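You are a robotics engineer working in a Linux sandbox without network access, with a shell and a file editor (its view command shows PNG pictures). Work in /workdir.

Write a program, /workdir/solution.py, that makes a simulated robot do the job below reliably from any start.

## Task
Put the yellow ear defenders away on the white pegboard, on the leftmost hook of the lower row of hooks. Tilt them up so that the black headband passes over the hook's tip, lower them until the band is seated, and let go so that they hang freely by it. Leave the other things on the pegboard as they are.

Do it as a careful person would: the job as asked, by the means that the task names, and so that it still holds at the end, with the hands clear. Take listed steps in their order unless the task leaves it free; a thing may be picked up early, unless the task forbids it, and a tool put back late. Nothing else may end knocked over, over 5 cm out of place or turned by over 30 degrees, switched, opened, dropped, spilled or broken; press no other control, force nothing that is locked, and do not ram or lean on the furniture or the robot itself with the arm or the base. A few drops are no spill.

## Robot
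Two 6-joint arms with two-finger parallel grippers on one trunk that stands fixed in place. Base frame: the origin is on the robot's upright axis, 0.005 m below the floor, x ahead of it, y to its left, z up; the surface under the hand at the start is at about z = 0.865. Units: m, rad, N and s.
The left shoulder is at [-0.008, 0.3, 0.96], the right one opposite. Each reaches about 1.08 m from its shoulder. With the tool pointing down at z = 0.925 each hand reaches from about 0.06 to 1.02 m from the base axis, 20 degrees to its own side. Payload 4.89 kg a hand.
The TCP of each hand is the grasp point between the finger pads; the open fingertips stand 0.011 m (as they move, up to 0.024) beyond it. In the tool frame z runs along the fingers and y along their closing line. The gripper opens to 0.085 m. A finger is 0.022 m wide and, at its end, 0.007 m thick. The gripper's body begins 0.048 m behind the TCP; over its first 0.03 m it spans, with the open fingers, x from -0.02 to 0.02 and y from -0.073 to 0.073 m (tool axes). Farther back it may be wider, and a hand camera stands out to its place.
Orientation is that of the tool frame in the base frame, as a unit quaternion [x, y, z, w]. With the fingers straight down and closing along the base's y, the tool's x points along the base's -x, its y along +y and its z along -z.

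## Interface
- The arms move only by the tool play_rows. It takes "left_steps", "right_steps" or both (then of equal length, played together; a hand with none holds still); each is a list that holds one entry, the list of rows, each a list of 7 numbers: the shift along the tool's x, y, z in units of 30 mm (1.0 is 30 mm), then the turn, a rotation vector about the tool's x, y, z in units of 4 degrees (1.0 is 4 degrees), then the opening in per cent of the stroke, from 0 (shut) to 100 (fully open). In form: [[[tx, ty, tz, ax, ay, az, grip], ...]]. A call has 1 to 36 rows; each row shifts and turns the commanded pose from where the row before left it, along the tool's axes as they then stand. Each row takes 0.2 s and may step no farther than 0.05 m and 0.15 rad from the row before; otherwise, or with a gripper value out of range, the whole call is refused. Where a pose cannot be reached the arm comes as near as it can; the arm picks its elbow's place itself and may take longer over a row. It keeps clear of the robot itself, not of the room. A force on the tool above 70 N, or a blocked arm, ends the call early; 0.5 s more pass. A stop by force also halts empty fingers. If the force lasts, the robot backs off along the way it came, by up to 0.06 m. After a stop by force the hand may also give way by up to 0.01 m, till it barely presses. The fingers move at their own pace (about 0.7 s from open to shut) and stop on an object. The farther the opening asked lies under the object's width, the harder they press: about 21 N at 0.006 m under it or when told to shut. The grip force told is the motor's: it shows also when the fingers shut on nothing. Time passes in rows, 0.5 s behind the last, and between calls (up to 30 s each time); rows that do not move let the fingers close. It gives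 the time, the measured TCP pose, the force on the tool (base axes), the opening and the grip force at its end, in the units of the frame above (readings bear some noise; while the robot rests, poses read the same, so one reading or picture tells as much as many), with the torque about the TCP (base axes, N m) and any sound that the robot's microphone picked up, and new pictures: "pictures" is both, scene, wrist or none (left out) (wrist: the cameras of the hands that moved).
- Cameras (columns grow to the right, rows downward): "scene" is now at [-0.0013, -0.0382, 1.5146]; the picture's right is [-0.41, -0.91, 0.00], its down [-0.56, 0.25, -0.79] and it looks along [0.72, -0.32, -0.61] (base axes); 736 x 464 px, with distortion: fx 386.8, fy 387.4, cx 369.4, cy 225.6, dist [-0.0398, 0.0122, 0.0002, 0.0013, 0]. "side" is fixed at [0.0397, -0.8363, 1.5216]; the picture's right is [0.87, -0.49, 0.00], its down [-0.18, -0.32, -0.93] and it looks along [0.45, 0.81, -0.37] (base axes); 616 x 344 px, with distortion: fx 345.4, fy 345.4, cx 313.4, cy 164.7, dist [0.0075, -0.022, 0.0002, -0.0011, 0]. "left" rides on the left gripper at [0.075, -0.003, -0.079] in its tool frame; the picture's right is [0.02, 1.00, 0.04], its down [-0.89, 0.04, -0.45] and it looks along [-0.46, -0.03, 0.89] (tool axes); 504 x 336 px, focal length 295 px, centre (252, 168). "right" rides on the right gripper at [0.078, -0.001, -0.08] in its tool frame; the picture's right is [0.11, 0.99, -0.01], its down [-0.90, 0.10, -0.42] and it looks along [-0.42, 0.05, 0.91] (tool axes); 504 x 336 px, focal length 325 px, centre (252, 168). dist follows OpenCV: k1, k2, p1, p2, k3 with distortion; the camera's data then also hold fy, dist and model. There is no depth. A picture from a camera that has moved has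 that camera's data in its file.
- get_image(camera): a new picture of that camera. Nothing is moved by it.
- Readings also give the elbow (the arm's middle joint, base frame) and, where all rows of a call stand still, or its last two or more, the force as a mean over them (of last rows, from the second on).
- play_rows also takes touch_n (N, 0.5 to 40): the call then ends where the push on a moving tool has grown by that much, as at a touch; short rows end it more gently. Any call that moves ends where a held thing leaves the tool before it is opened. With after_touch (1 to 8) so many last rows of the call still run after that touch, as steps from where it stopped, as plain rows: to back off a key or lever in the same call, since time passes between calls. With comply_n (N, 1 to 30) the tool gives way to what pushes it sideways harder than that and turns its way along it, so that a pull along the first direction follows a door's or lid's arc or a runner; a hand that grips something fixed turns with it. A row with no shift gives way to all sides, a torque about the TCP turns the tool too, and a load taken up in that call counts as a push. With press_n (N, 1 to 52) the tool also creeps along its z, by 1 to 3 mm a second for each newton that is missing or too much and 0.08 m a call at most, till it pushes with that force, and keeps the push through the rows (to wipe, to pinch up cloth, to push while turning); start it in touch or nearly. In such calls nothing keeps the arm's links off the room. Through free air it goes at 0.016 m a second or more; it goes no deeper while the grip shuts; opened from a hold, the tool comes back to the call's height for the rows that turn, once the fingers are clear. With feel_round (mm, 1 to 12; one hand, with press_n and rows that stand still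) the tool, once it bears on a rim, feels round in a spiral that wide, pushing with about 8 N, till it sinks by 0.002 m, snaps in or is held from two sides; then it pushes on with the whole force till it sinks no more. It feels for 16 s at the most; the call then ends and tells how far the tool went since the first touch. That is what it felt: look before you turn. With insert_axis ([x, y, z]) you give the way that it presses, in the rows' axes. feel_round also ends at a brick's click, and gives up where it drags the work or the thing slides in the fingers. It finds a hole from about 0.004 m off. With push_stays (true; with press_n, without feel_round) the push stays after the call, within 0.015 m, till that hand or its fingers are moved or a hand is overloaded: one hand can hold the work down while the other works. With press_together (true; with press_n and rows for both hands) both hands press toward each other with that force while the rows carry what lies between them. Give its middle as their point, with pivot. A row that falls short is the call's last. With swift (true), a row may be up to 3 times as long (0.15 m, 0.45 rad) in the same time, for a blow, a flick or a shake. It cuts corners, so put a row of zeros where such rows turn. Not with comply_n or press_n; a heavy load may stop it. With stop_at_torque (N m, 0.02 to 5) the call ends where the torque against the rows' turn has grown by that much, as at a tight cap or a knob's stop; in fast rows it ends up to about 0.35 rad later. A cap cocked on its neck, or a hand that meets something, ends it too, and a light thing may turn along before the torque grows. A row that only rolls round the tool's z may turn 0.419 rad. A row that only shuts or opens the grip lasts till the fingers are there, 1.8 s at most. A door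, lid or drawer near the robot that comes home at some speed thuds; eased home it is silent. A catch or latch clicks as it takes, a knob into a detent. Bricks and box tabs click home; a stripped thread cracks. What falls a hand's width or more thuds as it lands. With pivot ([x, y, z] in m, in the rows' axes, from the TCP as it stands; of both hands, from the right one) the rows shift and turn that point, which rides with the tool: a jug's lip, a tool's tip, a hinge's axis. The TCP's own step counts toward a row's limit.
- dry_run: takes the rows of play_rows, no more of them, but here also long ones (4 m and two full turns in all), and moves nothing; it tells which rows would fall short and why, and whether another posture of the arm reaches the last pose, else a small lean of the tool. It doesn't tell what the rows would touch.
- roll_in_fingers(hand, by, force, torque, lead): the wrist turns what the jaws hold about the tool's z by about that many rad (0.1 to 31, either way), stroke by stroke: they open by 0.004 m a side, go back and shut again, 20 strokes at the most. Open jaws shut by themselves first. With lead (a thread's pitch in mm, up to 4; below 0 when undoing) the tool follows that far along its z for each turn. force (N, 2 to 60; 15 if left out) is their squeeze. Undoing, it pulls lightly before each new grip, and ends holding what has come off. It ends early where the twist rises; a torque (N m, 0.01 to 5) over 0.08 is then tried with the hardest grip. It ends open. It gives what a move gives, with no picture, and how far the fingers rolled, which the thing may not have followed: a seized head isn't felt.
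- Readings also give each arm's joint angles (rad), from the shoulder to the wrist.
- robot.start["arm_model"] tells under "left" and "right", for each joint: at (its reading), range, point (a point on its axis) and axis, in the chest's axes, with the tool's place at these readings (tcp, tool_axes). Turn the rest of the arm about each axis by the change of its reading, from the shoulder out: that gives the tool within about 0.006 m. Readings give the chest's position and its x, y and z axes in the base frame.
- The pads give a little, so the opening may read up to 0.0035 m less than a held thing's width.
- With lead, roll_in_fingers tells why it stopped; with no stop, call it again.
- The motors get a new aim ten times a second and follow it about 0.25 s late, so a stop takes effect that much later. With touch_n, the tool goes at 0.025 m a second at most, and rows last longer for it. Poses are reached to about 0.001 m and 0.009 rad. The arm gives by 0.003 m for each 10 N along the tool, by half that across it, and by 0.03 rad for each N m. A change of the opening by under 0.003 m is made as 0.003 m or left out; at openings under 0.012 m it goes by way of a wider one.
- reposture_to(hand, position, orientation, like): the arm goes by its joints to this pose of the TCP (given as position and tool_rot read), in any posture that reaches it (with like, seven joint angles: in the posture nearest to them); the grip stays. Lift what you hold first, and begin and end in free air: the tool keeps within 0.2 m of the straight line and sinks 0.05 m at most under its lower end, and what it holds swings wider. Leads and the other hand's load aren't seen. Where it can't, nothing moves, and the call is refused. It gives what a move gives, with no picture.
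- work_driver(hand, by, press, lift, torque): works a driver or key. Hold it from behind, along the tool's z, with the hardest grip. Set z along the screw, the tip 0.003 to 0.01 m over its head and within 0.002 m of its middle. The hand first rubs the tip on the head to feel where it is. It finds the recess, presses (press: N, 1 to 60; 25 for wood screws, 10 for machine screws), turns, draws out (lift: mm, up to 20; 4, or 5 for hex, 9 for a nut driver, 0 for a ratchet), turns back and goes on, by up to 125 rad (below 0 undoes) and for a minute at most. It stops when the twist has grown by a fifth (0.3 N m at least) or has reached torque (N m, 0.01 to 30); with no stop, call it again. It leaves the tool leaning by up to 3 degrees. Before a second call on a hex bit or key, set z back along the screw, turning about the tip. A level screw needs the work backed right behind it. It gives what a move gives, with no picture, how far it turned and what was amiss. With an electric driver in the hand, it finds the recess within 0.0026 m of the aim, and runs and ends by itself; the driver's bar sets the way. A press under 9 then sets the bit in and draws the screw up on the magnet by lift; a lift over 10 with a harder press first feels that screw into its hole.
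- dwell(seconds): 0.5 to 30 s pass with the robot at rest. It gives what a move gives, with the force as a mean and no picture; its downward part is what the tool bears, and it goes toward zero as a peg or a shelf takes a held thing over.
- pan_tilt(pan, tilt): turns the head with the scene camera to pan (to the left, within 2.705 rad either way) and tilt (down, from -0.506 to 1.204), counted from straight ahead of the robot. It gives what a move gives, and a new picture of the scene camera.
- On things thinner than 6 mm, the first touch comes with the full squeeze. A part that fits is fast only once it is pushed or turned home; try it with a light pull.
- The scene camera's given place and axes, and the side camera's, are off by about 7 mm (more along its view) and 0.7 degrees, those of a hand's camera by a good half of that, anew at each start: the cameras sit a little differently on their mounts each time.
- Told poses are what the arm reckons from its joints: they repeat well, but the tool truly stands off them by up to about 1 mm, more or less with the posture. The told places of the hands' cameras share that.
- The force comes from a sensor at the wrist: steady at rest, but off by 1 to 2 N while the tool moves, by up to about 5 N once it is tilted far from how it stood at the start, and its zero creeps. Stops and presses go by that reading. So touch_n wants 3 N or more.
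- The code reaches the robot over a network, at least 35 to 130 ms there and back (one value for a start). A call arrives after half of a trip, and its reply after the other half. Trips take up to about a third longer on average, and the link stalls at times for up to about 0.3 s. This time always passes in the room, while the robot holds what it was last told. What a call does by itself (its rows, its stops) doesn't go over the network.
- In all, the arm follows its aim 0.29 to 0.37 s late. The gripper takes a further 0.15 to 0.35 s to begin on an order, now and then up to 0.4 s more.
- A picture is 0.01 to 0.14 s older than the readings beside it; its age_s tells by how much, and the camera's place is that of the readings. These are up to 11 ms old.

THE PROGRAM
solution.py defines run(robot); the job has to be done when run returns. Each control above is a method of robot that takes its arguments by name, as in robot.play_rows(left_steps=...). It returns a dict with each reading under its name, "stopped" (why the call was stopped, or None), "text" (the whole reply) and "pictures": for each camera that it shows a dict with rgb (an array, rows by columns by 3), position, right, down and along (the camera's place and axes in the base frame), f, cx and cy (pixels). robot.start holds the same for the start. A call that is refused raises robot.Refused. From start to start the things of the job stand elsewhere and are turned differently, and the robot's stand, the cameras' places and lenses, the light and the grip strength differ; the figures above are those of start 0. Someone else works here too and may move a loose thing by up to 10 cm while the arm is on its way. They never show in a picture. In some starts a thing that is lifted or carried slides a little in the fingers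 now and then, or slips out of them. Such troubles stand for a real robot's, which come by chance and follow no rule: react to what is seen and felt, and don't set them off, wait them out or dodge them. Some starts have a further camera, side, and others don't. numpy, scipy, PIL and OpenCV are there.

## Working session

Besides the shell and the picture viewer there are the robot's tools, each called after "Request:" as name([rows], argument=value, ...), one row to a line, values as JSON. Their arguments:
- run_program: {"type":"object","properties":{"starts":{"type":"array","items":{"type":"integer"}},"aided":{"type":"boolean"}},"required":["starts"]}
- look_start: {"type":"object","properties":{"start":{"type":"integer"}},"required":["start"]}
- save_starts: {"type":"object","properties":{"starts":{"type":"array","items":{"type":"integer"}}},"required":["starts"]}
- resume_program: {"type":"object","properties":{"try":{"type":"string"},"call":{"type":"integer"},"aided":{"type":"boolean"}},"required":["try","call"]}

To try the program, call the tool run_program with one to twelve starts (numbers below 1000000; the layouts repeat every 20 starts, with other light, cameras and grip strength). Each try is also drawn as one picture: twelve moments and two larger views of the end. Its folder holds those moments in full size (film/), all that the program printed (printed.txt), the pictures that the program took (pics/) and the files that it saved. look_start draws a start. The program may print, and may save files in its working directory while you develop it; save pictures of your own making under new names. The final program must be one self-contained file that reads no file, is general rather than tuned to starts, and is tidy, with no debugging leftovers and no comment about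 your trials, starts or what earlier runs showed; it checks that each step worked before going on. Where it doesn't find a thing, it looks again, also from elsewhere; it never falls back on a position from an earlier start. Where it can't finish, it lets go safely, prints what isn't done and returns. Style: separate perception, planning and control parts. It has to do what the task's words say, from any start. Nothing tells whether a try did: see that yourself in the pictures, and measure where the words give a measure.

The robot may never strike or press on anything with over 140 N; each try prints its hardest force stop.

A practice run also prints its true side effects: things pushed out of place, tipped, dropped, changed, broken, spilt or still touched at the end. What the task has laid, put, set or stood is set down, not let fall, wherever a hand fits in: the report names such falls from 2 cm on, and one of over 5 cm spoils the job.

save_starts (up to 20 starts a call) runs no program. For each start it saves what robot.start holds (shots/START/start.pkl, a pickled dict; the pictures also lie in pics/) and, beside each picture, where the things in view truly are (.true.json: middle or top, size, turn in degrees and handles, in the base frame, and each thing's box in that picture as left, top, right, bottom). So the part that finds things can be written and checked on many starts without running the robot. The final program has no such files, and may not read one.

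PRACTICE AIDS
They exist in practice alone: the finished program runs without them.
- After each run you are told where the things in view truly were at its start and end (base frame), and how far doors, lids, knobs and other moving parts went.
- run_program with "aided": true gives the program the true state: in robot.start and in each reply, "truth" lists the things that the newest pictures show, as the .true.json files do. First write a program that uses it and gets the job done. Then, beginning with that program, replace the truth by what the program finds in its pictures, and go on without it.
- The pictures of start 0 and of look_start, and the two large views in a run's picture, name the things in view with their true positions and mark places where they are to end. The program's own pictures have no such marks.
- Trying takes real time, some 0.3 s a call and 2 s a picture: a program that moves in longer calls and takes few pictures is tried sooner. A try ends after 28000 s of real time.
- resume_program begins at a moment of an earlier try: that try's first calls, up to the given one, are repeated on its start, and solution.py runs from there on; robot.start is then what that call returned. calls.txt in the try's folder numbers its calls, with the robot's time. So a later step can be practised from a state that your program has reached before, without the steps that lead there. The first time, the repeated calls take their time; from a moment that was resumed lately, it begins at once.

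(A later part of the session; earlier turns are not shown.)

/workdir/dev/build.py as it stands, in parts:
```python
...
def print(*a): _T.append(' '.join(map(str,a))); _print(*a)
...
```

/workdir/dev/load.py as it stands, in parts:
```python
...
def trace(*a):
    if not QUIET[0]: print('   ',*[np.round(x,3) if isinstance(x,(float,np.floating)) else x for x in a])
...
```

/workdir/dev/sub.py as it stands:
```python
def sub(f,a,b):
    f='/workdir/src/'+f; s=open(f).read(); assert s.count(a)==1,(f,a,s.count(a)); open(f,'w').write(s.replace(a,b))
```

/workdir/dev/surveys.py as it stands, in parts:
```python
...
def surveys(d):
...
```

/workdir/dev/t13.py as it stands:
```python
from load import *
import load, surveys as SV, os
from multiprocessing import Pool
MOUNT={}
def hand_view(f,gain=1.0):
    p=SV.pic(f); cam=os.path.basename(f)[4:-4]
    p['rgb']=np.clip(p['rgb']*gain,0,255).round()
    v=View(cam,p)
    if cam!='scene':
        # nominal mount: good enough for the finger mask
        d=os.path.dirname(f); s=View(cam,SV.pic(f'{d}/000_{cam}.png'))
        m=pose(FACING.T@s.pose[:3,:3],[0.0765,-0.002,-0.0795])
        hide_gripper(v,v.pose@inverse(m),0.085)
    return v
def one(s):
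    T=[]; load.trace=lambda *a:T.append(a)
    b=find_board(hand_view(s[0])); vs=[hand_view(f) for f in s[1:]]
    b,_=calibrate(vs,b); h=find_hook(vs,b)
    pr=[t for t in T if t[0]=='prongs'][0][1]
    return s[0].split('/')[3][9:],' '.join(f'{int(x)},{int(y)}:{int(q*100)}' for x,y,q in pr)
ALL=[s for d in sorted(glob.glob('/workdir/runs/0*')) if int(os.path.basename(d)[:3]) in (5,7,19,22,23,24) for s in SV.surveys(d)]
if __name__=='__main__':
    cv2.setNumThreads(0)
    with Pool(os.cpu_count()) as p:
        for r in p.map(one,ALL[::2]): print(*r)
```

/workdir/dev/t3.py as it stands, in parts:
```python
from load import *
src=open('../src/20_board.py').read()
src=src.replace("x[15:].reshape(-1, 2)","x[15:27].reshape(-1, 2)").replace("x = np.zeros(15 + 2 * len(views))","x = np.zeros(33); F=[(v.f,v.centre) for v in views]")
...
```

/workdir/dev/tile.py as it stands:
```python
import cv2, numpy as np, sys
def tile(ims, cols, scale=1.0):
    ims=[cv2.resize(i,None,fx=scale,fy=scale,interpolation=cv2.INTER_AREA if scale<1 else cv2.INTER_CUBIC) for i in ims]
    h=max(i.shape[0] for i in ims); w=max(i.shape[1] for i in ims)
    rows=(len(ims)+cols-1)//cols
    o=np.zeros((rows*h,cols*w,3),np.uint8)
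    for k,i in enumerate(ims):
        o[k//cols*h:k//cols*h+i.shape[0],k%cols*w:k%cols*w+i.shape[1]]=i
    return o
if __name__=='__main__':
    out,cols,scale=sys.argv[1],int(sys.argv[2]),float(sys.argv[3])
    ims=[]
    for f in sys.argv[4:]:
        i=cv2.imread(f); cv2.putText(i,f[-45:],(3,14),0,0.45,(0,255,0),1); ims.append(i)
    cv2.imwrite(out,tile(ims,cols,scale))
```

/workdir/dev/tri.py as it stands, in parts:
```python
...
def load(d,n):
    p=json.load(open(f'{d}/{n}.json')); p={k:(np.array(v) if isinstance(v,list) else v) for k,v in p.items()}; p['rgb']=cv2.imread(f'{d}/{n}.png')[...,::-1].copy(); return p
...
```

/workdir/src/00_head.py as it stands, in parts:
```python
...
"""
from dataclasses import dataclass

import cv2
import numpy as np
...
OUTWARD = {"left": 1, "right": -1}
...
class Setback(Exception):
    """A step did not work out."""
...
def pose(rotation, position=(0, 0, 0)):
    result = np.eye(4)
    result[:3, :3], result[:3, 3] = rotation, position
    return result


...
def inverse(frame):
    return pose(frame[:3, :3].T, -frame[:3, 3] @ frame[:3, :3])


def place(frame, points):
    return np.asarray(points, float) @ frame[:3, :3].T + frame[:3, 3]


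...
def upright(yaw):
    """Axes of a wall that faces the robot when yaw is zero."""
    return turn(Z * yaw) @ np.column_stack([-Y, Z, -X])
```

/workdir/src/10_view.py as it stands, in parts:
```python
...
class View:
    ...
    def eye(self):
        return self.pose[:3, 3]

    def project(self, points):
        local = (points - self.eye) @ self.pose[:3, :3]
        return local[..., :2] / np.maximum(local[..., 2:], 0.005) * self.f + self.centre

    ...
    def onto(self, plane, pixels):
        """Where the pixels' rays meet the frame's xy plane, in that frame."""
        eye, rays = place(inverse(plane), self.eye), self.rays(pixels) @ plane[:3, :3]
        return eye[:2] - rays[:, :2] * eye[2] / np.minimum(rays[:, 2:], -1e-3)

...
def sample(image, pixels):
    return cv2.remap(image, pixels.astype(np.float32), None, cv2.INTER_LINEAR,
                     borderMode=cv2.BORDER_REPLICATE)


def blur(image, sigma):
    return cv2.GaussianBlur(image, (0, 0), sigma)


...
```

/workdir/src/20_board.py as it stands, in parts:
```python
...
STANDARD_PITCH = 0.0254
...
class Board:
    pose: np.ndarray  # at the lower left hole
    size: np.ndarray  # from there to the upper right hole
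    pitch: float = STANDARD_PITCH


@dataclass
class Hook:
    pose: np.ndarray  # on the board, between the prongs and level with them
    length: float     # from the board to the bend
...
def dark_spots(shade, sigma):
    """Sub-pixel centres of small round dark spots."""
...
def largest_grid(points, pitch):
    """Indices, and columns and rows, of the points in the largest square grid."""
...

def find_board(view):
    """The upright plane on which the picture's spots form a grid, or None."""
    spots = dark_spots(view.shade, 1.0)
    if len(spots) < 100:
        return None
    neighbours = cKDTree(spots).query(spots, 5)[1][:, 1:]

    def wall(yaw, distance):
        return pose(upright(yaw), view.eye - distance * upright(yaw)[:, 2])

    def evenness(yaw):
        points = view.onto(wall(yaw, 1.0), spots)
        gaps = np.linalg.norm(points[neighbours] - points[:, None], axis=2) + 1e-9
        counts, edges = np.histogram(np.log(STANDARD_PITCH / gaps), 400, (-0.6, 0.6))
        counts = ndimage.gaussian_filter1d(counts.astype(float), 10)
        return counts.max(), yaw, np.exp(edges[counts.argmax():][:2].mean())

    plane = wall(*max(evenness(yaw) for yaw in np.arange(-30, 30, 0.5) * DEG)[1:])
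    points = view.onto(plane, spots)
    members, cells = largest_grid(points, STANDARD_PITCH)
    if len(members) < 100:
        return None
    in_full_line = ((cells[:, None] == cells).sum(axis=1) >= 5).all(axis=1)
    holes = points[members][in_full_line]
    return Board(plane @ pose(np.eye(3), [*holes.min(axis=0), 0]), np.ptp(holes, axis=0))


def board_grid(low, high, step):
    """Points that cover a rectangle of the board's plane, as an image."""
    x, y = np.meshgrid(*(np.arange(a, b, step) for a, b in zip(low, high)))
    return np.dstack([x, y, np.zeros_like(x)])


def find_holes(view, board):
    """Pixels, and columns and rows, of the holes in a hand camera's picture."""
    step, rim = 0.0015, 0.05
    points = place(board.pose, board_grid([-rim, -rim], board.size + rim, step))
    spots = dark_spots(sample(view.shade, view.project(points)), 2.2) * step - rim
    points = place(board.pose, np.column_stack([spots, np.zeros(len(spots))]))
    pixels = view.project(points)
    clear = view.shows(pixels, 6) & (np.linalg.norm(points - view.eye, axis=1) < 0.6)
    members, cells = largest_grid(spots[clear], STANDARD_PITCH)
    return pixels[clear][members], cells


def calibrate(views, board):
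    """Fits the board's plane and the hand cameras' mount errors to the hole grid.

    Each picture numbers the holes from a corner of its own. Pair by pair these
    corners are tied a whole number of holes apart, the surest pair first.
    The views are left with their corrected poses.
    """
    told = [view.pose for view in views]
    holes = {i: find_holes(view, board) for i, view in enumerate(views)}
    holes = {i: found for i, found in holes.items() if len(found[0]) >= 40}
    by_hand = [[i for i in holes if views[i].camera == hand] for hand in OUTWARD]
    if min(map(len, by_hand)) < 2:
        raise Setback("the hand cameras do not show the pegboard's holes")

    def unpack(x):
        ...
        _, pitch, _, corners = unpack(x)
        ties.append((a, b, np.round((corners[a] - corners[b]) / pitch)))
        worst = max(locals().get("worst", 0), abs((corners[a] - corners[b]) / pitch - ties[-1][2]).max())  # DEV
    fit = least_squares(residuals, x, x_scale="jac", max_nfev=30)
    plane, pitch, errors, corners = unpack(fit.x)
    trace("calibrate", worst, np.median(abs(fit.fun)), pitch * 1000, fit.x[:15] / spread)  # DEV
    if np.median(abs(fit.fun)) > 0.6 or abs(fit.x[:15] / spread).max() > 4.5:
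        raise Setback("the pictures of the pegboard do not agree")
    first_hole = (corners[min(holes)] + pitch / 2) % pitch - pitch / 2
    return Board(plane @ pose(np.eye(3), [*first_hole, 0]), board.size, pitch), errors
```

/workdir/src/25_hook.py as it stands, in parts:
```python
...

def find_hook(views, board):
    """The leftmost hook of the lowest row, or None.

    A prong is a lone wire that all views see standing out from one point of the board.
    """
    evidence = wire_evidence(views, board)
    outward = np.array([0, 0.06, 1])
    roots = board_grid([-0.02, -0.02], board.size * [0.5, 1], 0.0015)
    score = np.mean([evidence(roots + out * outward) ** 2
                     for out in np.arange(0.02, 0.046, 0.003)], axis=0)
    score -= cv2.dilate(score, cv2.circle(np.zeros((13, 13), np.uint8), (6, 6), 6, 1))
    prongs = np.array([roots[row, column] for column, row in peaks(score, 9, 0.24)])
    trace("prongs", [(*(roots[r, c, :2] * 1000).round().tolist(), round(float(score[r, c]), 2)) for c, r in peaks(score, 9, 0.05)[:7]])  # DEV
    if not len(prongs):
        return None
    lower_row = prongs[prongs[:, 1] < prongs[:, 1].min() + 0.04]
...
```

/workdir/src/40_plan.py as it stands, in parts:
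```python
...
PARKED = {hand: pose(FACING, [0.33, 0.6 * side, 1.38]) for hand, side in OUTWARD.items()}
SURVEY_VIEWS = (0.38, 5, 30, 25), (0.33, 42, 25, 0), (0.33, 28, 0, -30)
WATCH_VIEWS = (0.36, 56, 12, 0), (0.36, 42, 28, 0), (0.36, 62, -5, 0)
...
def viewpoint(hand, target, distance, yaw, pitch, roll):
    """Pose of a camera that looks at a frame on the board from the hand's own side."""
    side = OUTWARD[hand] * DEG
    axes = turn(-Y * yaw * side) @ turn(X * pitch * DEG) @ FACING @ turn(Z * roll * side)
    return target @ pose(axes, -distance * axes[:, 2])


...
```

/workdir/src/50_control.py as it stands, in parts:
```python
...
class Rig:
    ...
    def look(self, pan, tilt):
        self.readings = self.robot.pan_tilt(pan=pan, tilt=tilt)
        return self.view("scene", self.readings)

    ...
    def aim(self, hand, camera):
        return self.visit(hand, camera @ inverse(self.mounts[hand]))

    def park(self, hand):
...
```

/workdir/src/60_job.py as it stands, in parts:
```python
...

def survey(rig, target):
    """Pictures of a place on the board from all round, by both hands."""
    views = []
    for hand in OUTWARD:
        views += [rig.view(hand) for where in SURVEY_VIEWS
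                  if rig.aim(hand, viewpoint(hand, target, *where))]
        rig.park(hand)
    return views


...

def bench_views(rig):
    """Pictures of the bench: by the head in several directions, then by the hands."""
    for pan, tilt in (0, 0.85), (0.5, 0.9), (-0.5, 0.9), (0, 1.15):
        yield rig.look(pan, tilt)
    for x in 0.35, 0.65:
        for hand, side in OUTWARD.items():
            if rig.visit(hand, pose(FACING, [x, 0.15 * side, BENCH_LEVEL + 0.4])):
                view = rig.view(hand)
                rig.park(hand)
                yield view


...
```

Request:
save_starts(starts=[160,161,162,163,164,165,166,167,168,169,170,171,172,173,174,175,176,177,178,179])

```text
shots/160: start.pkl, pics/000_scene.true.json, pics/000_right.true.json, pics/000_left.true.json, pics/000_side.true.json
shots/161: start.pkl, pics/000_scene.true.json, pics/000_right.true.json, pics/000_left.true.json, pics/000_side.true.json
shots/162: start.pkl, pics/000_scene.true.json, pics/000_right.true.json, pics/000_left.true.json, pics/000_side.true.json
shots/163: start.pkl, pics/000_scene.true.json, pics/000_right.true.json, pics/000_left.true.json, pics/000_side.true.json
shots/164: start.pkl, pics/000_scene.true.json, pics/000_right.true.json, pics/000_left.true.json, pics/000_side.true.json
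shots/165: start.pkl, pics/000_scene.true.json, pics/000_right.true.json, pics/000_left.true.json, pics/000_side.true.json
shots/166: start.pkl, pics/000_scene.true.json, pics/000_right.true.json, pics/000_left.true.json, pics/000_side.true.json
shots/167: start.pkl, pics/000_scene.true.json, pics/000_right.true.json, pics/000_left.true.json, pics/000_side.true.json
shots/168: start.pkl, pics/000_scene.true.json, pics/000_right.true.json, pics/000_left.true.json, pics/000_side.true.json
shots/169: start.pkl, pics/000_scene.true.json, pics/000_right.true.json, pics/000_left.true.json, pics/000_side.true.json
shots/170: start.pkl, pics/000_scene.true.json, pics/000_right.true.json, pics/000_left.true.json, pics/000_side.true.json
shots/171: start.pkl, pics/000_scene.true.json, pics/000_right.true.json, pics/000_left.true.json, pics/000_side.true.json
shots/172: start.pkl, pics/000_scene.true.json, pics/000_right.true.json, pics/000_left.true.json, pics/000_side.true.json
shots/173: start.pkl, pics/000_scene.true.json, pics/000_right.true.json, pics/000_left.true.json, pics/000_side.true.json
shots/174: start.pkl, pics/000_scene.true.json, pics/000_right.true.json, pics/000_left.true.json, pics/000_side.true.json
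shots/175: start.pkl, pics/000_scene.true.json, pics/000_right.true.json, pics/000_left.true.json, pics/000_side.true.json
shots/176: start.pkl, pics/000_scene.true.json, pics/000_right.true.json, pics/000_left.true.json, pics/000_side.true.json
shots/177: start.pkl, pics/000_scene.true.json, pics/000_right.true.json, pics/000_left.true.json, pics/000_side.true.json
shots/178: start.pkl, pics/000_scene.true.json, pics/000_right.true.json, pics/000_left.true.json, pics/000_side.true.json
shots/179: start.pkl, pics/000_scene.true.json, pics/000_right.true.json, pics/000_left.true.json, pics/000_side.true.json
```

Request:
save_starts(starts=[180,181,182,183,184,185,186,187,188,189,190,191,192,193,194,195,196,197,198,199])

```text
shots/180: start.pkl, pics/000_scene.true.json, pics/000_right.true.json, pics/000_left.true.json, pics/000_side.true.json
shots/181: start.pkl, pics/000_scene.true.json, pics/000_right.true.json, pics/000_left.true.json, pics/000_side.true.json
shots/182: start.pkl, pics/000_scene.true.json, pics/000_right.true.json, pics/000_left.true.json, pics/000_side.true.json
shots/183: start.pkl, pics/000_scene.true.json, pics/000_right.true.json, pics/000_left.true.json, pics/000_side.true.json
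shots/184: start.pkl, pics/000_scene.true.json, pics/000_right.true.json, pics/000_left.true.json, pics/000_side.true.json
shots/185: start.pkl, pics/000_scene.true.json, pics/000_right.true.json, pics/000_left.true.json, pics/000_side.true.json
shots/186: start.pkl, pics/000_scene.true.json, pics/000_right.true.json, pics/000_left.true.json, pics/000_side.true.json
shots/187: start.pkl, pics/000_scene.true.json, pics/000_right.true.json, pics/000_left.true.json, pics/000_side.true.json
shots/188: start.pkl, pics/000_scene.true.json, pics/000_right.true.json, pics/000_left.true.json, pics/000_side.true.json
shots/189: start.pkl, pics/000_scene.true.json, pics/000_right.true.json, pics/000_left.true.json, pics/000_side.true.json
shots/190: start.pkl, pics/000_scene.true.json, pics/000_right.true.json, pics/000_left.true.json, pics/000_side.true.json
shots/191: start.pkl, pics/000_scene.true.json, pics/000_right.true.json, pics/000_left.true.json, pics/000_side.true.json
shots/192: start.pkl, pics/000_scene.true.json, pics/000_right.true.json, pics/000_left.true.json, pics/000_side.true.json
shots/193: start.pkl, pics/000_scene.true.json, pics/000_right.true.json, pics/000_left.true.json, pics/000_side.true.json
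shots/194: start.pkl, pics/000_scene.true.json, pics/000_right.true.json, pics/000_left.true.json, pics/000_side.true.json
shots/195: start.pkl, pics/000_scene.true.json, pics/000_right.true.json, pics/000_left.true.json, pics/000_side.true.json
shots/196: start.pkl, pics/000_scene.true.json, pics/000_right.true.json, pics/000_left.true.json, pics/000_side.true.json
shots/197: start.pkl, pics/000_scene.true.json, pics/000_right.true.json, pics/000_left.true.json, pics/000_side.true.json
shots/198: start.pkl, pics/000_scene.true.json, pics/000_right.true.json, pics/000_left.true.json, pics/000_side.true.json
shots/199: start.pkl, pics/000_scene.true.json, pics/000_right.true.json, pics/000_left.true.json, pics/000_side.true.json
```

```bash
cd /workdir/dev && cat > t14.py <<'E'
import glob,cv2,numpy as np,os
D={int(os.path.basename(d)):d for d in glob.glob('/workdir/shots/*')}
for d in glob.glob('/workdir/runs/0*'):
    if int(os.path.basename(d)[:3]) in (19,22,23,24): D.setdefault(int(d.split('start')[1]),d)
print(len(D))
for cam in 'scene','left','right':
    r=[]
    for n,d in D.items():
        im=cv2.imread(f'{d}/pics/000_{cam}.png').astype(np.float32); g=im.mean(axis=2)
        noise=np.median(abs(g-cv2.blur(g,(3,3))))
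        sharp=np.percentile(abs(cv2.GaussianBlur(g,(0,0),.6)-cv2.GaussianBlur(g,(0,0),1.2)),99.5)/np.percentile(abs(cv2.GaussianBlur(g,(0,0),2)-cv2.GaussianBlur(g,(0,0),4)),99.5)
        r.append((n,np.median(g),noise*10,sharp*100))
    r=np.array(r)
    for k,name in (1,'median'),(2,'noise'),(3,'sharp'):
        o=r[np.argsort(r[:,k])]
        print(cam,name,'low',[(int(a[0]),int(a[k])) for a in o[:5]],'mid',int(np.median(r[:,k])),'high',[(int(a[0]),int(a[k])) for a in o[-7:]])
E
python t14.py
```

```text
168
scene median low [(196, 51), (133, 73), (199, 75), (152, 76), (160, 77)] mid 102 high [(50, 133), (132, 133), (178, 134), (16, 135), (5, 136), (148, 186), (61, 195)]
scene noise low [(33, 6), (160, 6), (193, 6), (180, 6), (138, 6)] mid 10 high [(42, 16), (181, 16), (119, 16), (55, 17), (166, 17), (159, 17), (39, 18)]
scene sharp low [(3072, 63), (28, 65), (59, 65), (4, 66), (192, 67)] mid 80 high [(122, 96), (42, 97), (185, 97), (26, 98), (101, 98), (55, 99), (3, 101)]
left median low [(192, 72), (133, 77), (107, 79), (106, 79), (11, 80)] mid 103 high [(55, 134), (108, 135), (45, 138), (64, 143), (178, 145), (58, 149), (27, 152)]
left noise low [(175, 5), (110, 5), (169, 6), (133, 6), (146, 6)] mid 11 high [(113, 17), (105, 17), (164, 17), (162, 17), (49, 18), (104, 20), (170, 20)]
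left sharp low [(110, 47), (56, 47), (137, 48), (150, 48), (128, 48)] mid 77 high [(194, 110), (144, 110), (16, 111), (119, 111), (164, 113), (124, 113), (29, 118)]
right median low [(134, 67), (152, 72), (106, 74), (22, 75), (39, 77)] mid 97 high [(65, 130), (4081, 130), (5, 134), (16, 139), (55, 140), (58, 152), (178, 181)]
right noise low [(198, 5), (169, 5), (196, 5), (145, 6), (165, 6)] mid 11 high [(32, 18), (136, 18), (3, 18), (129, 19), (50, 20), (48, 20), (38, 21)]
right sharp low [(27, 47), (36, 48), (198, 50), (151, 50), (40, 51)] mid 81 high [(113, 116), (136, 117), (192, 121), (50, 121), (59, 121), (116, 122), (135, 125)]
```

```bash
cd /workdir && python dev/build.py && python -c "import solution"
```

```text
(no output)
```

Request:
run_program(starts=[148,178,196])

```text
start 148: the program ran to its end; ended at 103 s after 65 calls; force stops 0; side effects: none; picture: runs/030_start148/film.png
truly, at the start (base frame, m): ear defenders middle [0.308, 0.068, 0.908], turned 11.0 degrees; bottom left pegboard hook top [0.936, 0.033, 1.329], turned -89.0 degrees
truly, at the end (base frame, m): ear defenders middle [0.924, 0.033, 1.245], turned -90.0 degrees; bottom left pegboard hook top [0.936, 0.033, 1.329], turned -89.0 degrees
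truly, parts that move: parts scale tare button slides from 0 (shut) to 2 (open) mm: -0 at the start, -0 to -0 on the way, -0 at the end; top right small parts cabinet drawer slides from 0 (shut) to 125 (open) mm: 0 at the start, 0 to 0 on the way, 0 at the end; second right small parts cabinet drawer slides from 0 (shut) to 125 (open) mm: 0 at the start, 0 to 0 on the way, 0 at the end; third right small parts cabinet drawer slides from 0 (shut) to 125 (open) mm: 0 at the start, 0 to 0 on the way, 0 at the end; first aid cabinet door turns from 0 (shut) to 105 (open) degrees: 0 at the start, 0 to 0 on the way, 0 at the end; top middle small parts cabinet drawer slides from 0 (shut) to 125 (open) mm: 0 at the start, 0 to 0 on the way, 0 at the end; second middle small parts cabinet drawer slides from 0 (shut) to 125 (open) mm: 0 at the start, 0 to 0 on the way, 0 at the end; bottom right small parts cabinet drawer slides from 0 (shut) to 125 (open) mm: 0 at the start, 0 to 0 on the way, 0 at the end
Done: the ear defenders hang by their band on the hook.

start 178: the program ran to its end; ended at 136 s after 80 calls; force stops 0; side effects: none; picture: runs/030_start178/film.png
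truly, at the start (base frame, m): ear defenders middle [0.312, -0.15, 0.892], turned 34.0 degrees; bottom left pegboard hook top [0.928, 0.087, 1.313], turned -89.0 degrees
truly, at the end (base frame, m): ear defenders middle [0.916, 0.09, 1.229], turned -89.0 degrees; bottom left pegboard hook top [0.928, 0.087, 1.313], turned -89.0 degrees
truly, parts that move: parts scale tare button slides from 0 (shut) to 2 (open) mm: -0 at the start, -0 to -0 on the way, -0 at the end; top right small parts cabinet drawer slides from 0 (shut) to 125 (open) mm: 0 at the start, 0 to 0 on the way, 0 at the end; second right small parts cabinet drawer slides from 0 (shut) to 125 (open) mm: 0 at the start, 0 to 0 on the way, 0 at the end; first aid cabinet door turns from 0 (shut) to 105 (open) degrees: 0 at the start, 0 to 0 on the way, 0 at the end; top middle small parts cabinet drawer slides from 0 (shut) to 125 (open) mm: 0 at the start, 0 to 0 on the way, 0 at the end; third right small parts cabinet drawer slides from 0 (shut) to 125 (open) mm: 0 at the start, 0 to 0 on the way, 0 at the end; second middle small parts cabinet drawer slides from 0 (shut) to 125 (open) mm: 0 at the start, 0 to 0 on the way, 0 at the end; bottom right small parts cabinet drawer slides from 0 (shut) to 125 (open) mm: 0 at the start, 0 to 0 on the way, 0 at the end
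Setback: the ear defenders are not where they were seen.
Done: the ear defenders hang by their band on the hook.

start 196: the program ran to its end; ended at 128 s after 78 calls; force stops 0; side effects: none; picture: runs/030_start196/film.png
truly, at the start (base frame, m): ear defenders middle [0.306, 0.074, 0.892], turned -178.0 degrees; bottom left pegboard hook top [0.95, 0.04, 1.313], turned -86.0 degrees
truly, at the end (base frame, m): ear defenders middle [0.937, 0.041, 1.229], turned -86.0 degrees; bottom left pegboard hook top [0.95, 0.04, 1.313], turned -86.0 degrees
truly, parts that move: top right small parts cabinet drawer slides from 0 (shut) to 125 (open) mm: 0 at the start, 0 to 0 on the way, 0 at the end; parts scale tare button slides from 0 (shut) to 2 (open) mm: -0 at the start, -0 to -0 on the way, -0 at the end; second right small parts cabinet drawer slides from 0 (shut) to 125 (open) mm: 0 at the start, 0 to 0 on the way, 0 at the end; third right small parts cabinet drawer slides from 0 (shut) to 125 (open) mm: 0 at the start, 0 to 0 on the way, 0 at the end; first aid cabinet door turns from 0 (shut) to 105 (open) degrees: 0 at the start, 0 to 0 on the way, 0 at the end; top middle small parts cabinet drawer slides from 0 (shut) to 125 (open) mm: 0 at the start, 0 to 0 on the way, 0 at the end; second middle small parts cabinet drawer slides from 0 (shut) to 125 (open) mm: 0 at the start, 0 to 0 on the way, 0 at the end; bottom right small parts cabinet drawer slides from 0 (shut) to 125 (open) mm: 0 at the start, 0 to 0 on the way, 0 at the end
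Setback: the ear defenders are not where they were seen.
Done: the ear defenders hang by their band on the hook.
```

```bash
cd /workdir && for s in 148 178 196; do echo == $s; grep -v "^  \[" runs/030_start$s/trace.txt | cut -c1-170; done; P=runs/030_start178/pics; python dev/tile.py dev/a.png 3 0.9 $(ls $P/*.png | grep -v "000_\|scene" | head -6) $(ls $P/*right.png | tail -n +5 | sed -n '2p;4p;$p')
```

```text
== 148
calibrate 0.194 0.147 25.198 [ 0.1 -0.1 -0.2 -0.7  0.6 -0.9  0.6 -1.  -0.7  0.6 -0.4 -0.3  0.6  0.6 -0.8]
prongs [(112.0, 307.0, 0.48), (91.0, 307.0, 0.44), (100.0, 508.0, 0.39), (277.0, 508.0, 0.29), (354.0, 309.0, 0.23), (100.0, 319.0, 0.14), (201.0, 465.0, 0.1)]
hook 2 8.932 44.0 [ 0. 17. 17.]
hook top [ 936.    31.5 1329.6]
found [309.7  75.7 889.5] 0.988
plan Grasp(hand='left', side=-1, angle=0.767944870877505)
confirm (0.94, array([-0. , -9.6,  8.8]))
confirm (0.91, array([-0. ,  0.6, -0. ]))
lying [310.1  66.6 897.6] 1.004 0.928
touch 1.859
confirm (0.82, array([-0.3,  0.4,  0. ]))
hold 0.912 [-1.7  1.6 -8.8] [ 16.  -15.2   2.7]
hold 0.905 [0.4 0.2 0.4] [-0.6 -0.2 -0. ]
hold 0.91 [0.2 0.1 0.2] [ 0.2  0.1 -0.2]
hold 0.879 [0.1 0.  0.2] [ 0.2 -0.1  0.2]
crown [-0.9 12.8 29.5] [-7.9  0.   0.5] 0.879
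crown [-0.6 11.8 32.1] [-3.  -0.1 -0.3] 0.908
Done: the ear defenders hang by their band on the hook.
== 178
calibrate 0.086 0.203 25.593 [-0.  -0.   0.2 -0.1 -0.4 -1.3 -0.8  1.2 -0.2 -0.6 -0.4  0.5  0.2 -0.3 -0.1]
prongs [(78.0, 492.0, 0.65), (88.0, 286.0, 0.54), (67.0, 286.0, 0.47), (256.0, 493.0, 0.27), (336.0, 288.0, 0.26), (178.0, 417.0, 0.2), (324.0, 220.0, 0.13)]
hook 2 9.872 44.0 [ 0.  17.7 17.7]
hook top [ 927.5   86.5 1311.5]
found [ 315.1 -146.1  880. ] 0.941
plan Grasp(hand='right', side=1, angle=0.767944870877505)
confirm (0.85, array([ 0.6, -6.1,  7.8]))
confirm None
Setback: the ear defenders are not where they were seen.
found [ 324.3 -201.8  881.2] 0.921
plan Grasp(hand='right', side=1, angle=0.767944870877505)
confirm (0.84, array([ 1.6, -6. ,  6.6]))
confirm (0.72, array([-1.9, -0.1, -1.4]))
lying [ 324.3 -208.   886.1] 1.004 0.733
touch -0.003
confirm (0.87, array([0.4, 0.2, 0.5]))
hold 0.91 [1.6 0.3 0.1] [ 1.8  0.1 -0.2]
hold 0.942 [ 0.7 -0.1 -0.2] [ 0.4 -0.1 -0.1]
hold 0.927 [-1.1  0.1  0.2] [0.1 0.2 0.1]
hold 0.914 [ 0.1 -0.2  0.6] [ 0.2  0.  -0.1]
crown [-0.8 12.7 28.9] [-8.2 -0.4 -0. ] 0.914
crown [ 2.8 11.  29.6] [-4.9  0.7 -3.8] 0.937
Done: the ear defenders hang by their band on the hook.
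== 196
calibrate 0.068 0.186 25.401 [ 0.1  0.1  0.   0.4 -0.2 -1.6 -0.7 -0.4 -0.7 -0.9  0.4 -0.8  1.1  1.   0.7]
prongs [(76.0, 489.0, 0.66), (87.0, 285.0, 0.43), (67.0, 283.0, 0.42), (255.0, 489.0, 0.27), (333.0, 286.0, 0.24), (177.0, 414.0, 0.17), (270.0, 507.0, 0.15)]
hook 2 9.061 46.0 [ 0.  18.6 13.5]
hook top [ 949.3   38.5 1313.1]
found [306.6  76.4 886.2] 0.976
plan Grasp(hand='left', side=-1, angle=0.767944870877505)
confirm (0.93, array([-0.9,  1.3, -0.8]))
confirm None
Setback: the ear defenders are not where they were seen.
found [310.4 138.9 885.7] 0.981
plan Grasp(hand='left', side=-1, angle=0.767944870877505)
confirm (0.97, array([-0.5,  1.6, -0.1]))
confirm (0.89, array([-0.6, -0.7, -1.6]))
lying [309.  139.9 883.8] 1.006 0.923
touch -0.203
confirm (0.91, array([-0.8, -0.3, -0.5]))
hold 0.928 [0.4 1.6 0.1] [1.3 0.1 2.6]
hold 0.944 [-0.1 -0.6 -0.6] [-0.2  0.1 -0.5]
hold 0.958 [0.3 0.  0.3] [0.7 0.  0. ]
hold 0.9 [0.2 0.1 0.1] [-0.1  0.1  0.1]
crown [ 0.3 11.6 30.7] [-7.2 -0.   0.2] 0.9
crown [ 1.9 10.6 30.7] [-4.2 -0.6 -2.6] 0.922
Done: the ear defenders hang by their band on the hook.
```

View /workdir/dev/a.png

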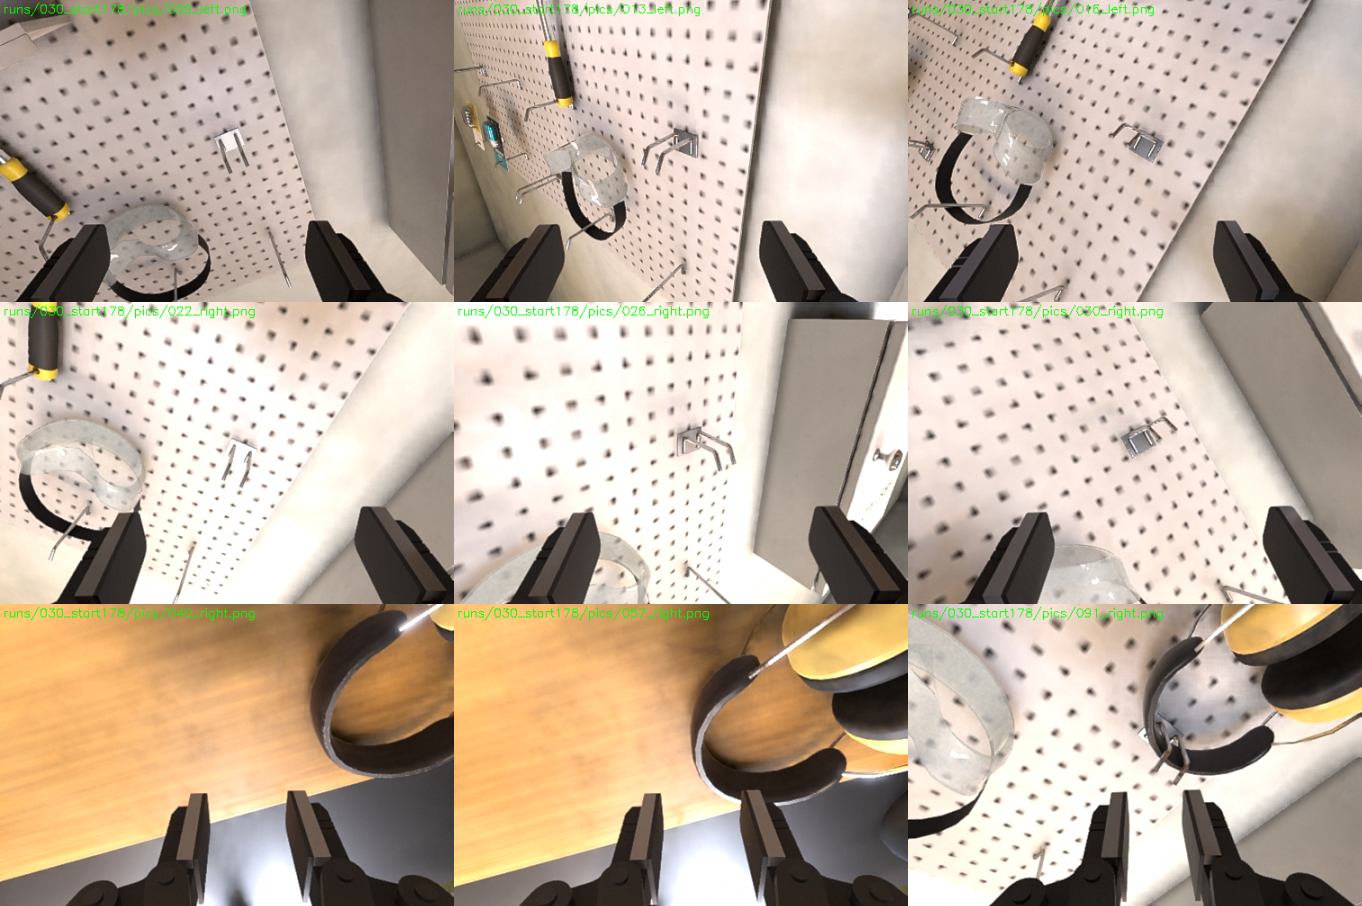

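```bash
cd /workdir/dev && cat > t15.py <<'E'
from t13 import *
import t13, sys, inspect
def one(s):
    T=[]; load.trace=lambda *a:T.append(a)
    b0=find_board(hand_view(s[0])); vs=[hand_view(f) for f in s[1:]]
    b,_=calibrate(vs,b0)
    h=find_hook(vs,b,*([b.size*[0.11,0.5]+0.12] if len(inspect.signature(find_hook).parameters)>2 else []))
    return s[0],h and (h.pose,h.length,h.rise),(b0.pose,b0.size),(b.pose,b.size)
ALL+=[s for d in sorted(glob.glob('/workdir/runs/030*')) for s in SV.surveys(d)]
if __name__=='__main__':
    cv2.setNumThreads(0)
    with Pool(2) as p: pickle.dump(p.map(one,ALL),open(sys.argv[1],'wb'))
E
export OMP_NUM_THREADS=1 OPENBLAS_NUM_THREADS=1; python t15.py before.pkl && python - <<'E'
from sub import sub
sub('20_board.py','''def find_board(view):
''','''def in_full_lines(cells):
    """Which cells have others in both their column and their row, as stray spots do not."""
    return ((cells[:, None] == cells).sum(axis=1) >= 5).all(axis=1)


def find_board(view):
''')
sub('20_board.py','''    in_full_line = ((cells[:, None] == cells).sum(axis=1) >= 5).all(axis=1)
    holes = points[members][in_full_line]
''','''    holes = points[members][in_full_lines(cells)]
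''')
sub('20_board.py','''    members, cells = largest_grid(points, STANDARD_PITCH)
    if len(members) < 100:
        return None
    holes = points[members][in_full_lines(cells)]
''','''    members, cells = largest_grid(points, STANDARD_PITCH)
    holes = points[members][in_full_lines(cells)]
    if len(holes) < 100:
        return None
''')
sub('20_board.py','''    step, rim = 0.0015, 0.05
    points = place(board.pose, board_grid([-rim, -rim], board.size + rim, step))
    spots = dark_spots(sample(view.shade, view.project(points)), 2.2) * step - rim
''','''    middle, step, reach = view.onto(board.pose, view.centre)[0], 0.0015, 0.4
    points = place(board.pose, board_grid(middle - reach, middle + reach, step))
    spots = dark_spots(sample(view.shade, view.project(points)), 2.2) * step + middle - reach
''')
sub('20_board.py','''    The views are left with their corrected poses.
''','''    The views are left with their corrected poses, and the board takes in all their holes.
''')
sub('20_board.py','''    first_hole = (corners[min(holes)] + pitch / 2) % pitch - pitch / 2
    return Board(plane @ pose(np.eye(3), [*first_hole, 0]), board.size, pitch), errors
''','''    seen = np.vstack([[0, 0], board.size, *(corners[i] + pitch * cells[in_full_lines(cells)]
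                                            for i, (_, cells) in holes.items())])
    a_hole = corners[min(holes)]
    first_hole = a_hole + pitch * np.round((seen.min(axis=0) - a_hole) / pitch)
    return Board(plane @ pose(np.eye(3), [*first_hole, 0]), np.ptp(seen, axis=0), pitch), errors
''')
sub('20_board.py','''    pitch: float = STANDARD_PITCH
''','''    pitch: float = STANDARD_PITCH

    def at(self, shares):
        """The frame on the board at these shares of its width and height."""
        return self.pose @ pose(np.eye(3), [*self.size * shares, 0])
''')
sub('25_hook.py','''def find_hook(views, board):
    """The leftmost hook of the lowest row, or None.
''','''def find_hook(views, board, extent):
    """The leftmost hook of the lowest row, within this extent from the board's corner, or None.
''')
sub('25_hook.py','board.size * [0.5, 1], 0.0015','extent, 0.0015')
sub('40_plan.py','''SURVEY_VIEWS = ''','''AHEAD = pose(upright(0), [1, 0, 1.35])
OVERVIEW = 0.7, 20, 5, 0
SURVEY_PLACES = (0.11, 0.5), (0.1, 0.44), (0.13, 0.36)  # shares of the board's width and height
WELL_SEEN = 0.12  # from a surveyed place
SURVEY_VIEWS = ''')
s=open('/workdir/src/60_job.py').read()
a=s.index('def survey(rig, target):'); b=s.index('def bench_views')
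s=s[:a]+'''def wall_views(rig):
    """Pictures of the wall: by the head unless it is dazzled, by the hands, then to the sides."""
    view = rig.look(0, 0.2)
    if np.mean(view.rgb.min(axis=2) > 250) < 0.3:
        yield view
    for hand in OUTWARD:
        if rig.aim(hand, viewpoint(hand, AHEAD, *OVERVIEW)):
            view = rig.view(hand)
            rig.park(hand)
            yield view
    for pan in 0.15, -0.15, 0.5, -0.5:
        yield rig.look(pan, 0.15)


def close_views(rig, target):
    """Pictures of a place on the board from all round, by both hands."""
    views = []
    for hand in OUTWARD:
        views += [rig.view(hand) for where in SURVEY_VIEWS
                  if rig.aim(hand, viewpoint(hand, target, *where))]
        rig.park(hand)
    return views


def survey(rig, board, shares):
    """Calibrates the hand cameras near the board's left edge; returns their views and the board.

    Where they show that the board goes on past its supposed edge, the survey follows it.
    """
    for _ in range(4):
        target, rig.mount_errors = board.at(shares), {}
        views = close_views(rig, target)
        board, rig.mount_errors = calibrate(views, board)
        trace("survey", (inverse(target) @ board.at(shares))[:3, 3] * 1000, board.size * 1000)  # DEV
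        if abs((inverse(target) @ board.at(shares))[:2, 3]).max() < 0.06:
            return views, board
    raise Setback("the pegboard's left edge was not found")


def locate_hook(rig):
    boards = filter(None, map(find_board, wall_views(rig)))
    for board, shares in zip(boards, cycle(SURVEY_PLACES)):
        try:
            views, board = survey(rig, board, shares)
        except Setback as setback:
            print(f"Looking again: {setback}.")
            continue
        hook = find_hook(views, board, board.size * shares + WELL_SEEN)
        if hook:
            return hook
    raise Setback("the hook was not found")


'''+s[b:]
open('/workdir/src/60_job.py','w').write(s)
sub('00_head.py','from dataclasses import dataclass\n','from dataclasses import dataclass\nfrom itertools import cycle\n')
E
python t15.py after.pkl && python - <<'E'
from load import *
A,B=(pickle.load(open(f,'rb')) for f in('before.pkl','after.pkl'))
d=[];loc=[]
for a,b in zip(A,B):
    n=a[0].split('/')[3]
    t0=Board(*b[2]).at([.11,.5]); t1=Board(*b[3]).at([.11,.5]); mv=(inverse(t0)@t1)[:3,3]*1000
    if abs(mv[:2]).max()>15 or not b[1] or not a[1]: print(n,'target moves',mv,b[3][1]*1000,b[1] and b[1][0][:3,3]*1000)
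    if 'start61' in n: continue
    d.append(np.r_[(a[1][0][:3,3]-b[1][0][:3,3]),a[1][1]-b[1][1],a[1][2]-b[1][2]]*1000); loc.append((inverse(b[3][0])@b[1][0])[:2,3]*1000)
print(len(d),abs(np.array(d)).max(0),np.min(loc,0),np.max(loc,0))
E
```

```text
007_start14 target moves [-2.25 15.08 -0.2 ] [894.47 595.9 ] [ 972.21  -39.72 1311.77]
023_start54 target moves [-1.97 17.12 -7.32] [893.59 598.94] [ 970.79  -37.54 1313.98]
024_start61 target moves [-218.62  -12.18   -4.01] [913.46 587.71] [1032.26  -36.57 1316.4 ]
024_start61 target moves [-217.31   -4.59   12.17] [837.07 592.38] None
68 [0.05 0.72 0.75 4.   1.74] [ 74.5  258.07] [103.75 315.94]
```

```bash
cd /workdir && python dev/build.py && python -c "import solution"
```

```text
(no output)
```

Request:
run_program(starts=[61,148,41])

```text
start 61: the program ran to its end; ended at 112 s after 70 calls; force stops 0; side effects: none; picture: runs/031_start61/film.png
truly, at the start (base frame, m): ear defenders middle [0.349, -0.094, 0.9], turned 153.0 degrees; bottom left pegboard hook top [0.998, -0.035, 1.32], turned -97.0 degrees
truly, at the end (base frame, m): ear defenders middle [0.986, -0.031, 1.236], turned -97.0 degrees; bottom left pegboard hook top [0.998, -0.035, 1.32], turned -97.0 degrees
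truly, parts that move: parts scale tare button slides from 0 (shut) to 2 (open) mm: -0 at the start, -0 to -0 on the way, -0 at the end; top right small parts cabinet drawer slides from 0 (shut) to 125 (open) mm: 0 at the start, 0 to 0 on the way, 0 at the end; second right small parts cabinet drawer slides from 0 (shut) to 125 (open) mm: 0 at the start, 0 to 0 on the way, 0 at the end; first aid cabinet door turns from 0 (shut) to 105 (open) degrees: 0 at the start, 0 to 0 on the way, 0 at the end; top middle small parts cabinet drawer slides from 0 (shut) to 125 (open) mm: 0 at the start, 0 to 0 on the way, 0 at the end; third right small parts cabinet drawer slides from 0 (shut) to 125 (open) mm: 0 at the start, 0 to 0 on the way, 0 at the end; second middle small parts cabinet drawer slides from 0 (shut) to 125 (open) mm: 0 at the start, 0 to 0 on the way, 0 at the end; bottom right small parts cabinet drawer slides from 0 (shut) to 125 (open) mm: 0 at the start, 0 to 0 on the way, 0 at the end
Done: the ear defenders hang by their band on the hook.

start 148: the program ran to its end; ended at 108 s after 70 calls; force stops 0; side effects: none; picture: runs/031_start148/film.png
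truly, at the start (base frame, m): ear defenders middle [0.308, 0.068, 0.908], turned 11.0 degrees; bottom left pegboard hook top [0.936, 0.033, 1.329], turned -89.0 degrees
truly, at the end (base frame, m): ear defenders middle [0.924, 0.034, 1.245], turned -90.0 degrees; bottom left pegboard hook top [0.936, 0.033, 1.329], turned -89.0 degrees
truly, parts that move: parts scale tare button slides from 0 (shut) to 2 (open) mm: -0 at the start, -0 to -0 on the way, -0 at the end; top right small parts cabinet drawer slides from 0 (shut) to 125 (open) mm: 0 at the start, 0 to 0 on the way, 0 at the end; second right small parts cabinet drawer slides from 0 (shut) to 125 (open) mm: 0 at the start, 0 to 0 on the way, 0 at the end; third right small parts cabinet drawer slides from 0 (shut) to 125 (open) mm: 0 at the start, 0 to 0 on the way, 0 at the end; first aid cabinet door turns from 0 (shut) to 105 (open) degrees: 0 at the start, 0 to 0 on the way, 0 at the end; top middle small parts cabinet drawer slides from 0 (shut) to 125 (open) mm: 0 at the start, 0 to 0 on the way, 0 at the end; second middle small parts cabinet drawer slides from 0 (shut) to 125 (open) mm: 0 at the start, 0 to 0 on the way, 0 at the end; bottom right small parts cabinet drawer slides from 0 (shut) to 125 (open) mm: 0 at the start, 0 to 0 on the way, 0 at the end
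Done: the ear defenders hang by their band on the hook.

start 41: the program ran to its end; ended at 483 s after 235 calls; force stops 0; side effects: none; picture: runs/031_start41/film.png
truly, at the start (base frame, m): ear defenders middle [0.349, -0.094, 0.9], turned 153.0 degrees; bottom left pegboard hook top [0.998, -0.035, 1.32], turned -97.0 degrees
truly, at the end (base frame, m): ear defenders middle [0.986, -0.032, 1.236], turned -97.0 degrees; bottom left pegboard hook top [0.998, -0.035, 1.32], turned -97.0 degrees
truly, parts that move: parts scale tare button slides from 0 (shut) to 2 (open) mm: -0 at the start, -0 to -0 on the way, -0 at the end; top right small parts cabinet drawer slides from 0 (shut) to 125 (open) mm: 0 at the start, 0 to 0 on the way, 0 at the end; second right small parts cabinet drawer slides from 0 (shut) to 125 (open) mm: 0 at the start, 0 to 0 on the way, 0 at the end; first aid cabinet door turns from 0 (shut) to 105 (open) degrees: 0 at the start, 0 to 0 on the way, 0 at the end; top middle small parts cabinet drawer slides from 0 (shut) to 125 (open) mm: 0 at the start, 0 to 0 on the way, 0 at the end; third right small parts cabinet drawer slides from 0 (shut) to 125 (open) mm: 0 at the start, 0 to 0 on the way, 0 at the end; second middle small parts cabinet drawer slides from 0 (shut) to 125 (open) mm: 0 at the start, 0 to 0 on the way, 0 at the end; bottom right small parts cabinet drawer slides from 0 (shut) to 125 (open) mm: 0 at the start, 0 to 0 on the way, 0 at the end
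Setback: the ear defenders are not where they were seen.
Setback: the ear defenders slipped out of the fingers.
Setback: the ear defenders have swung too far in the fingers.
Setback: the ear defenders have swung too far in the fingers.
Setback: the ear defenders have swung too far in the fingers.
Setback: the left hand cannot reach [1.0, -0.01, 1.3].
Done: the ear defenders hang by their band on the hook.
```

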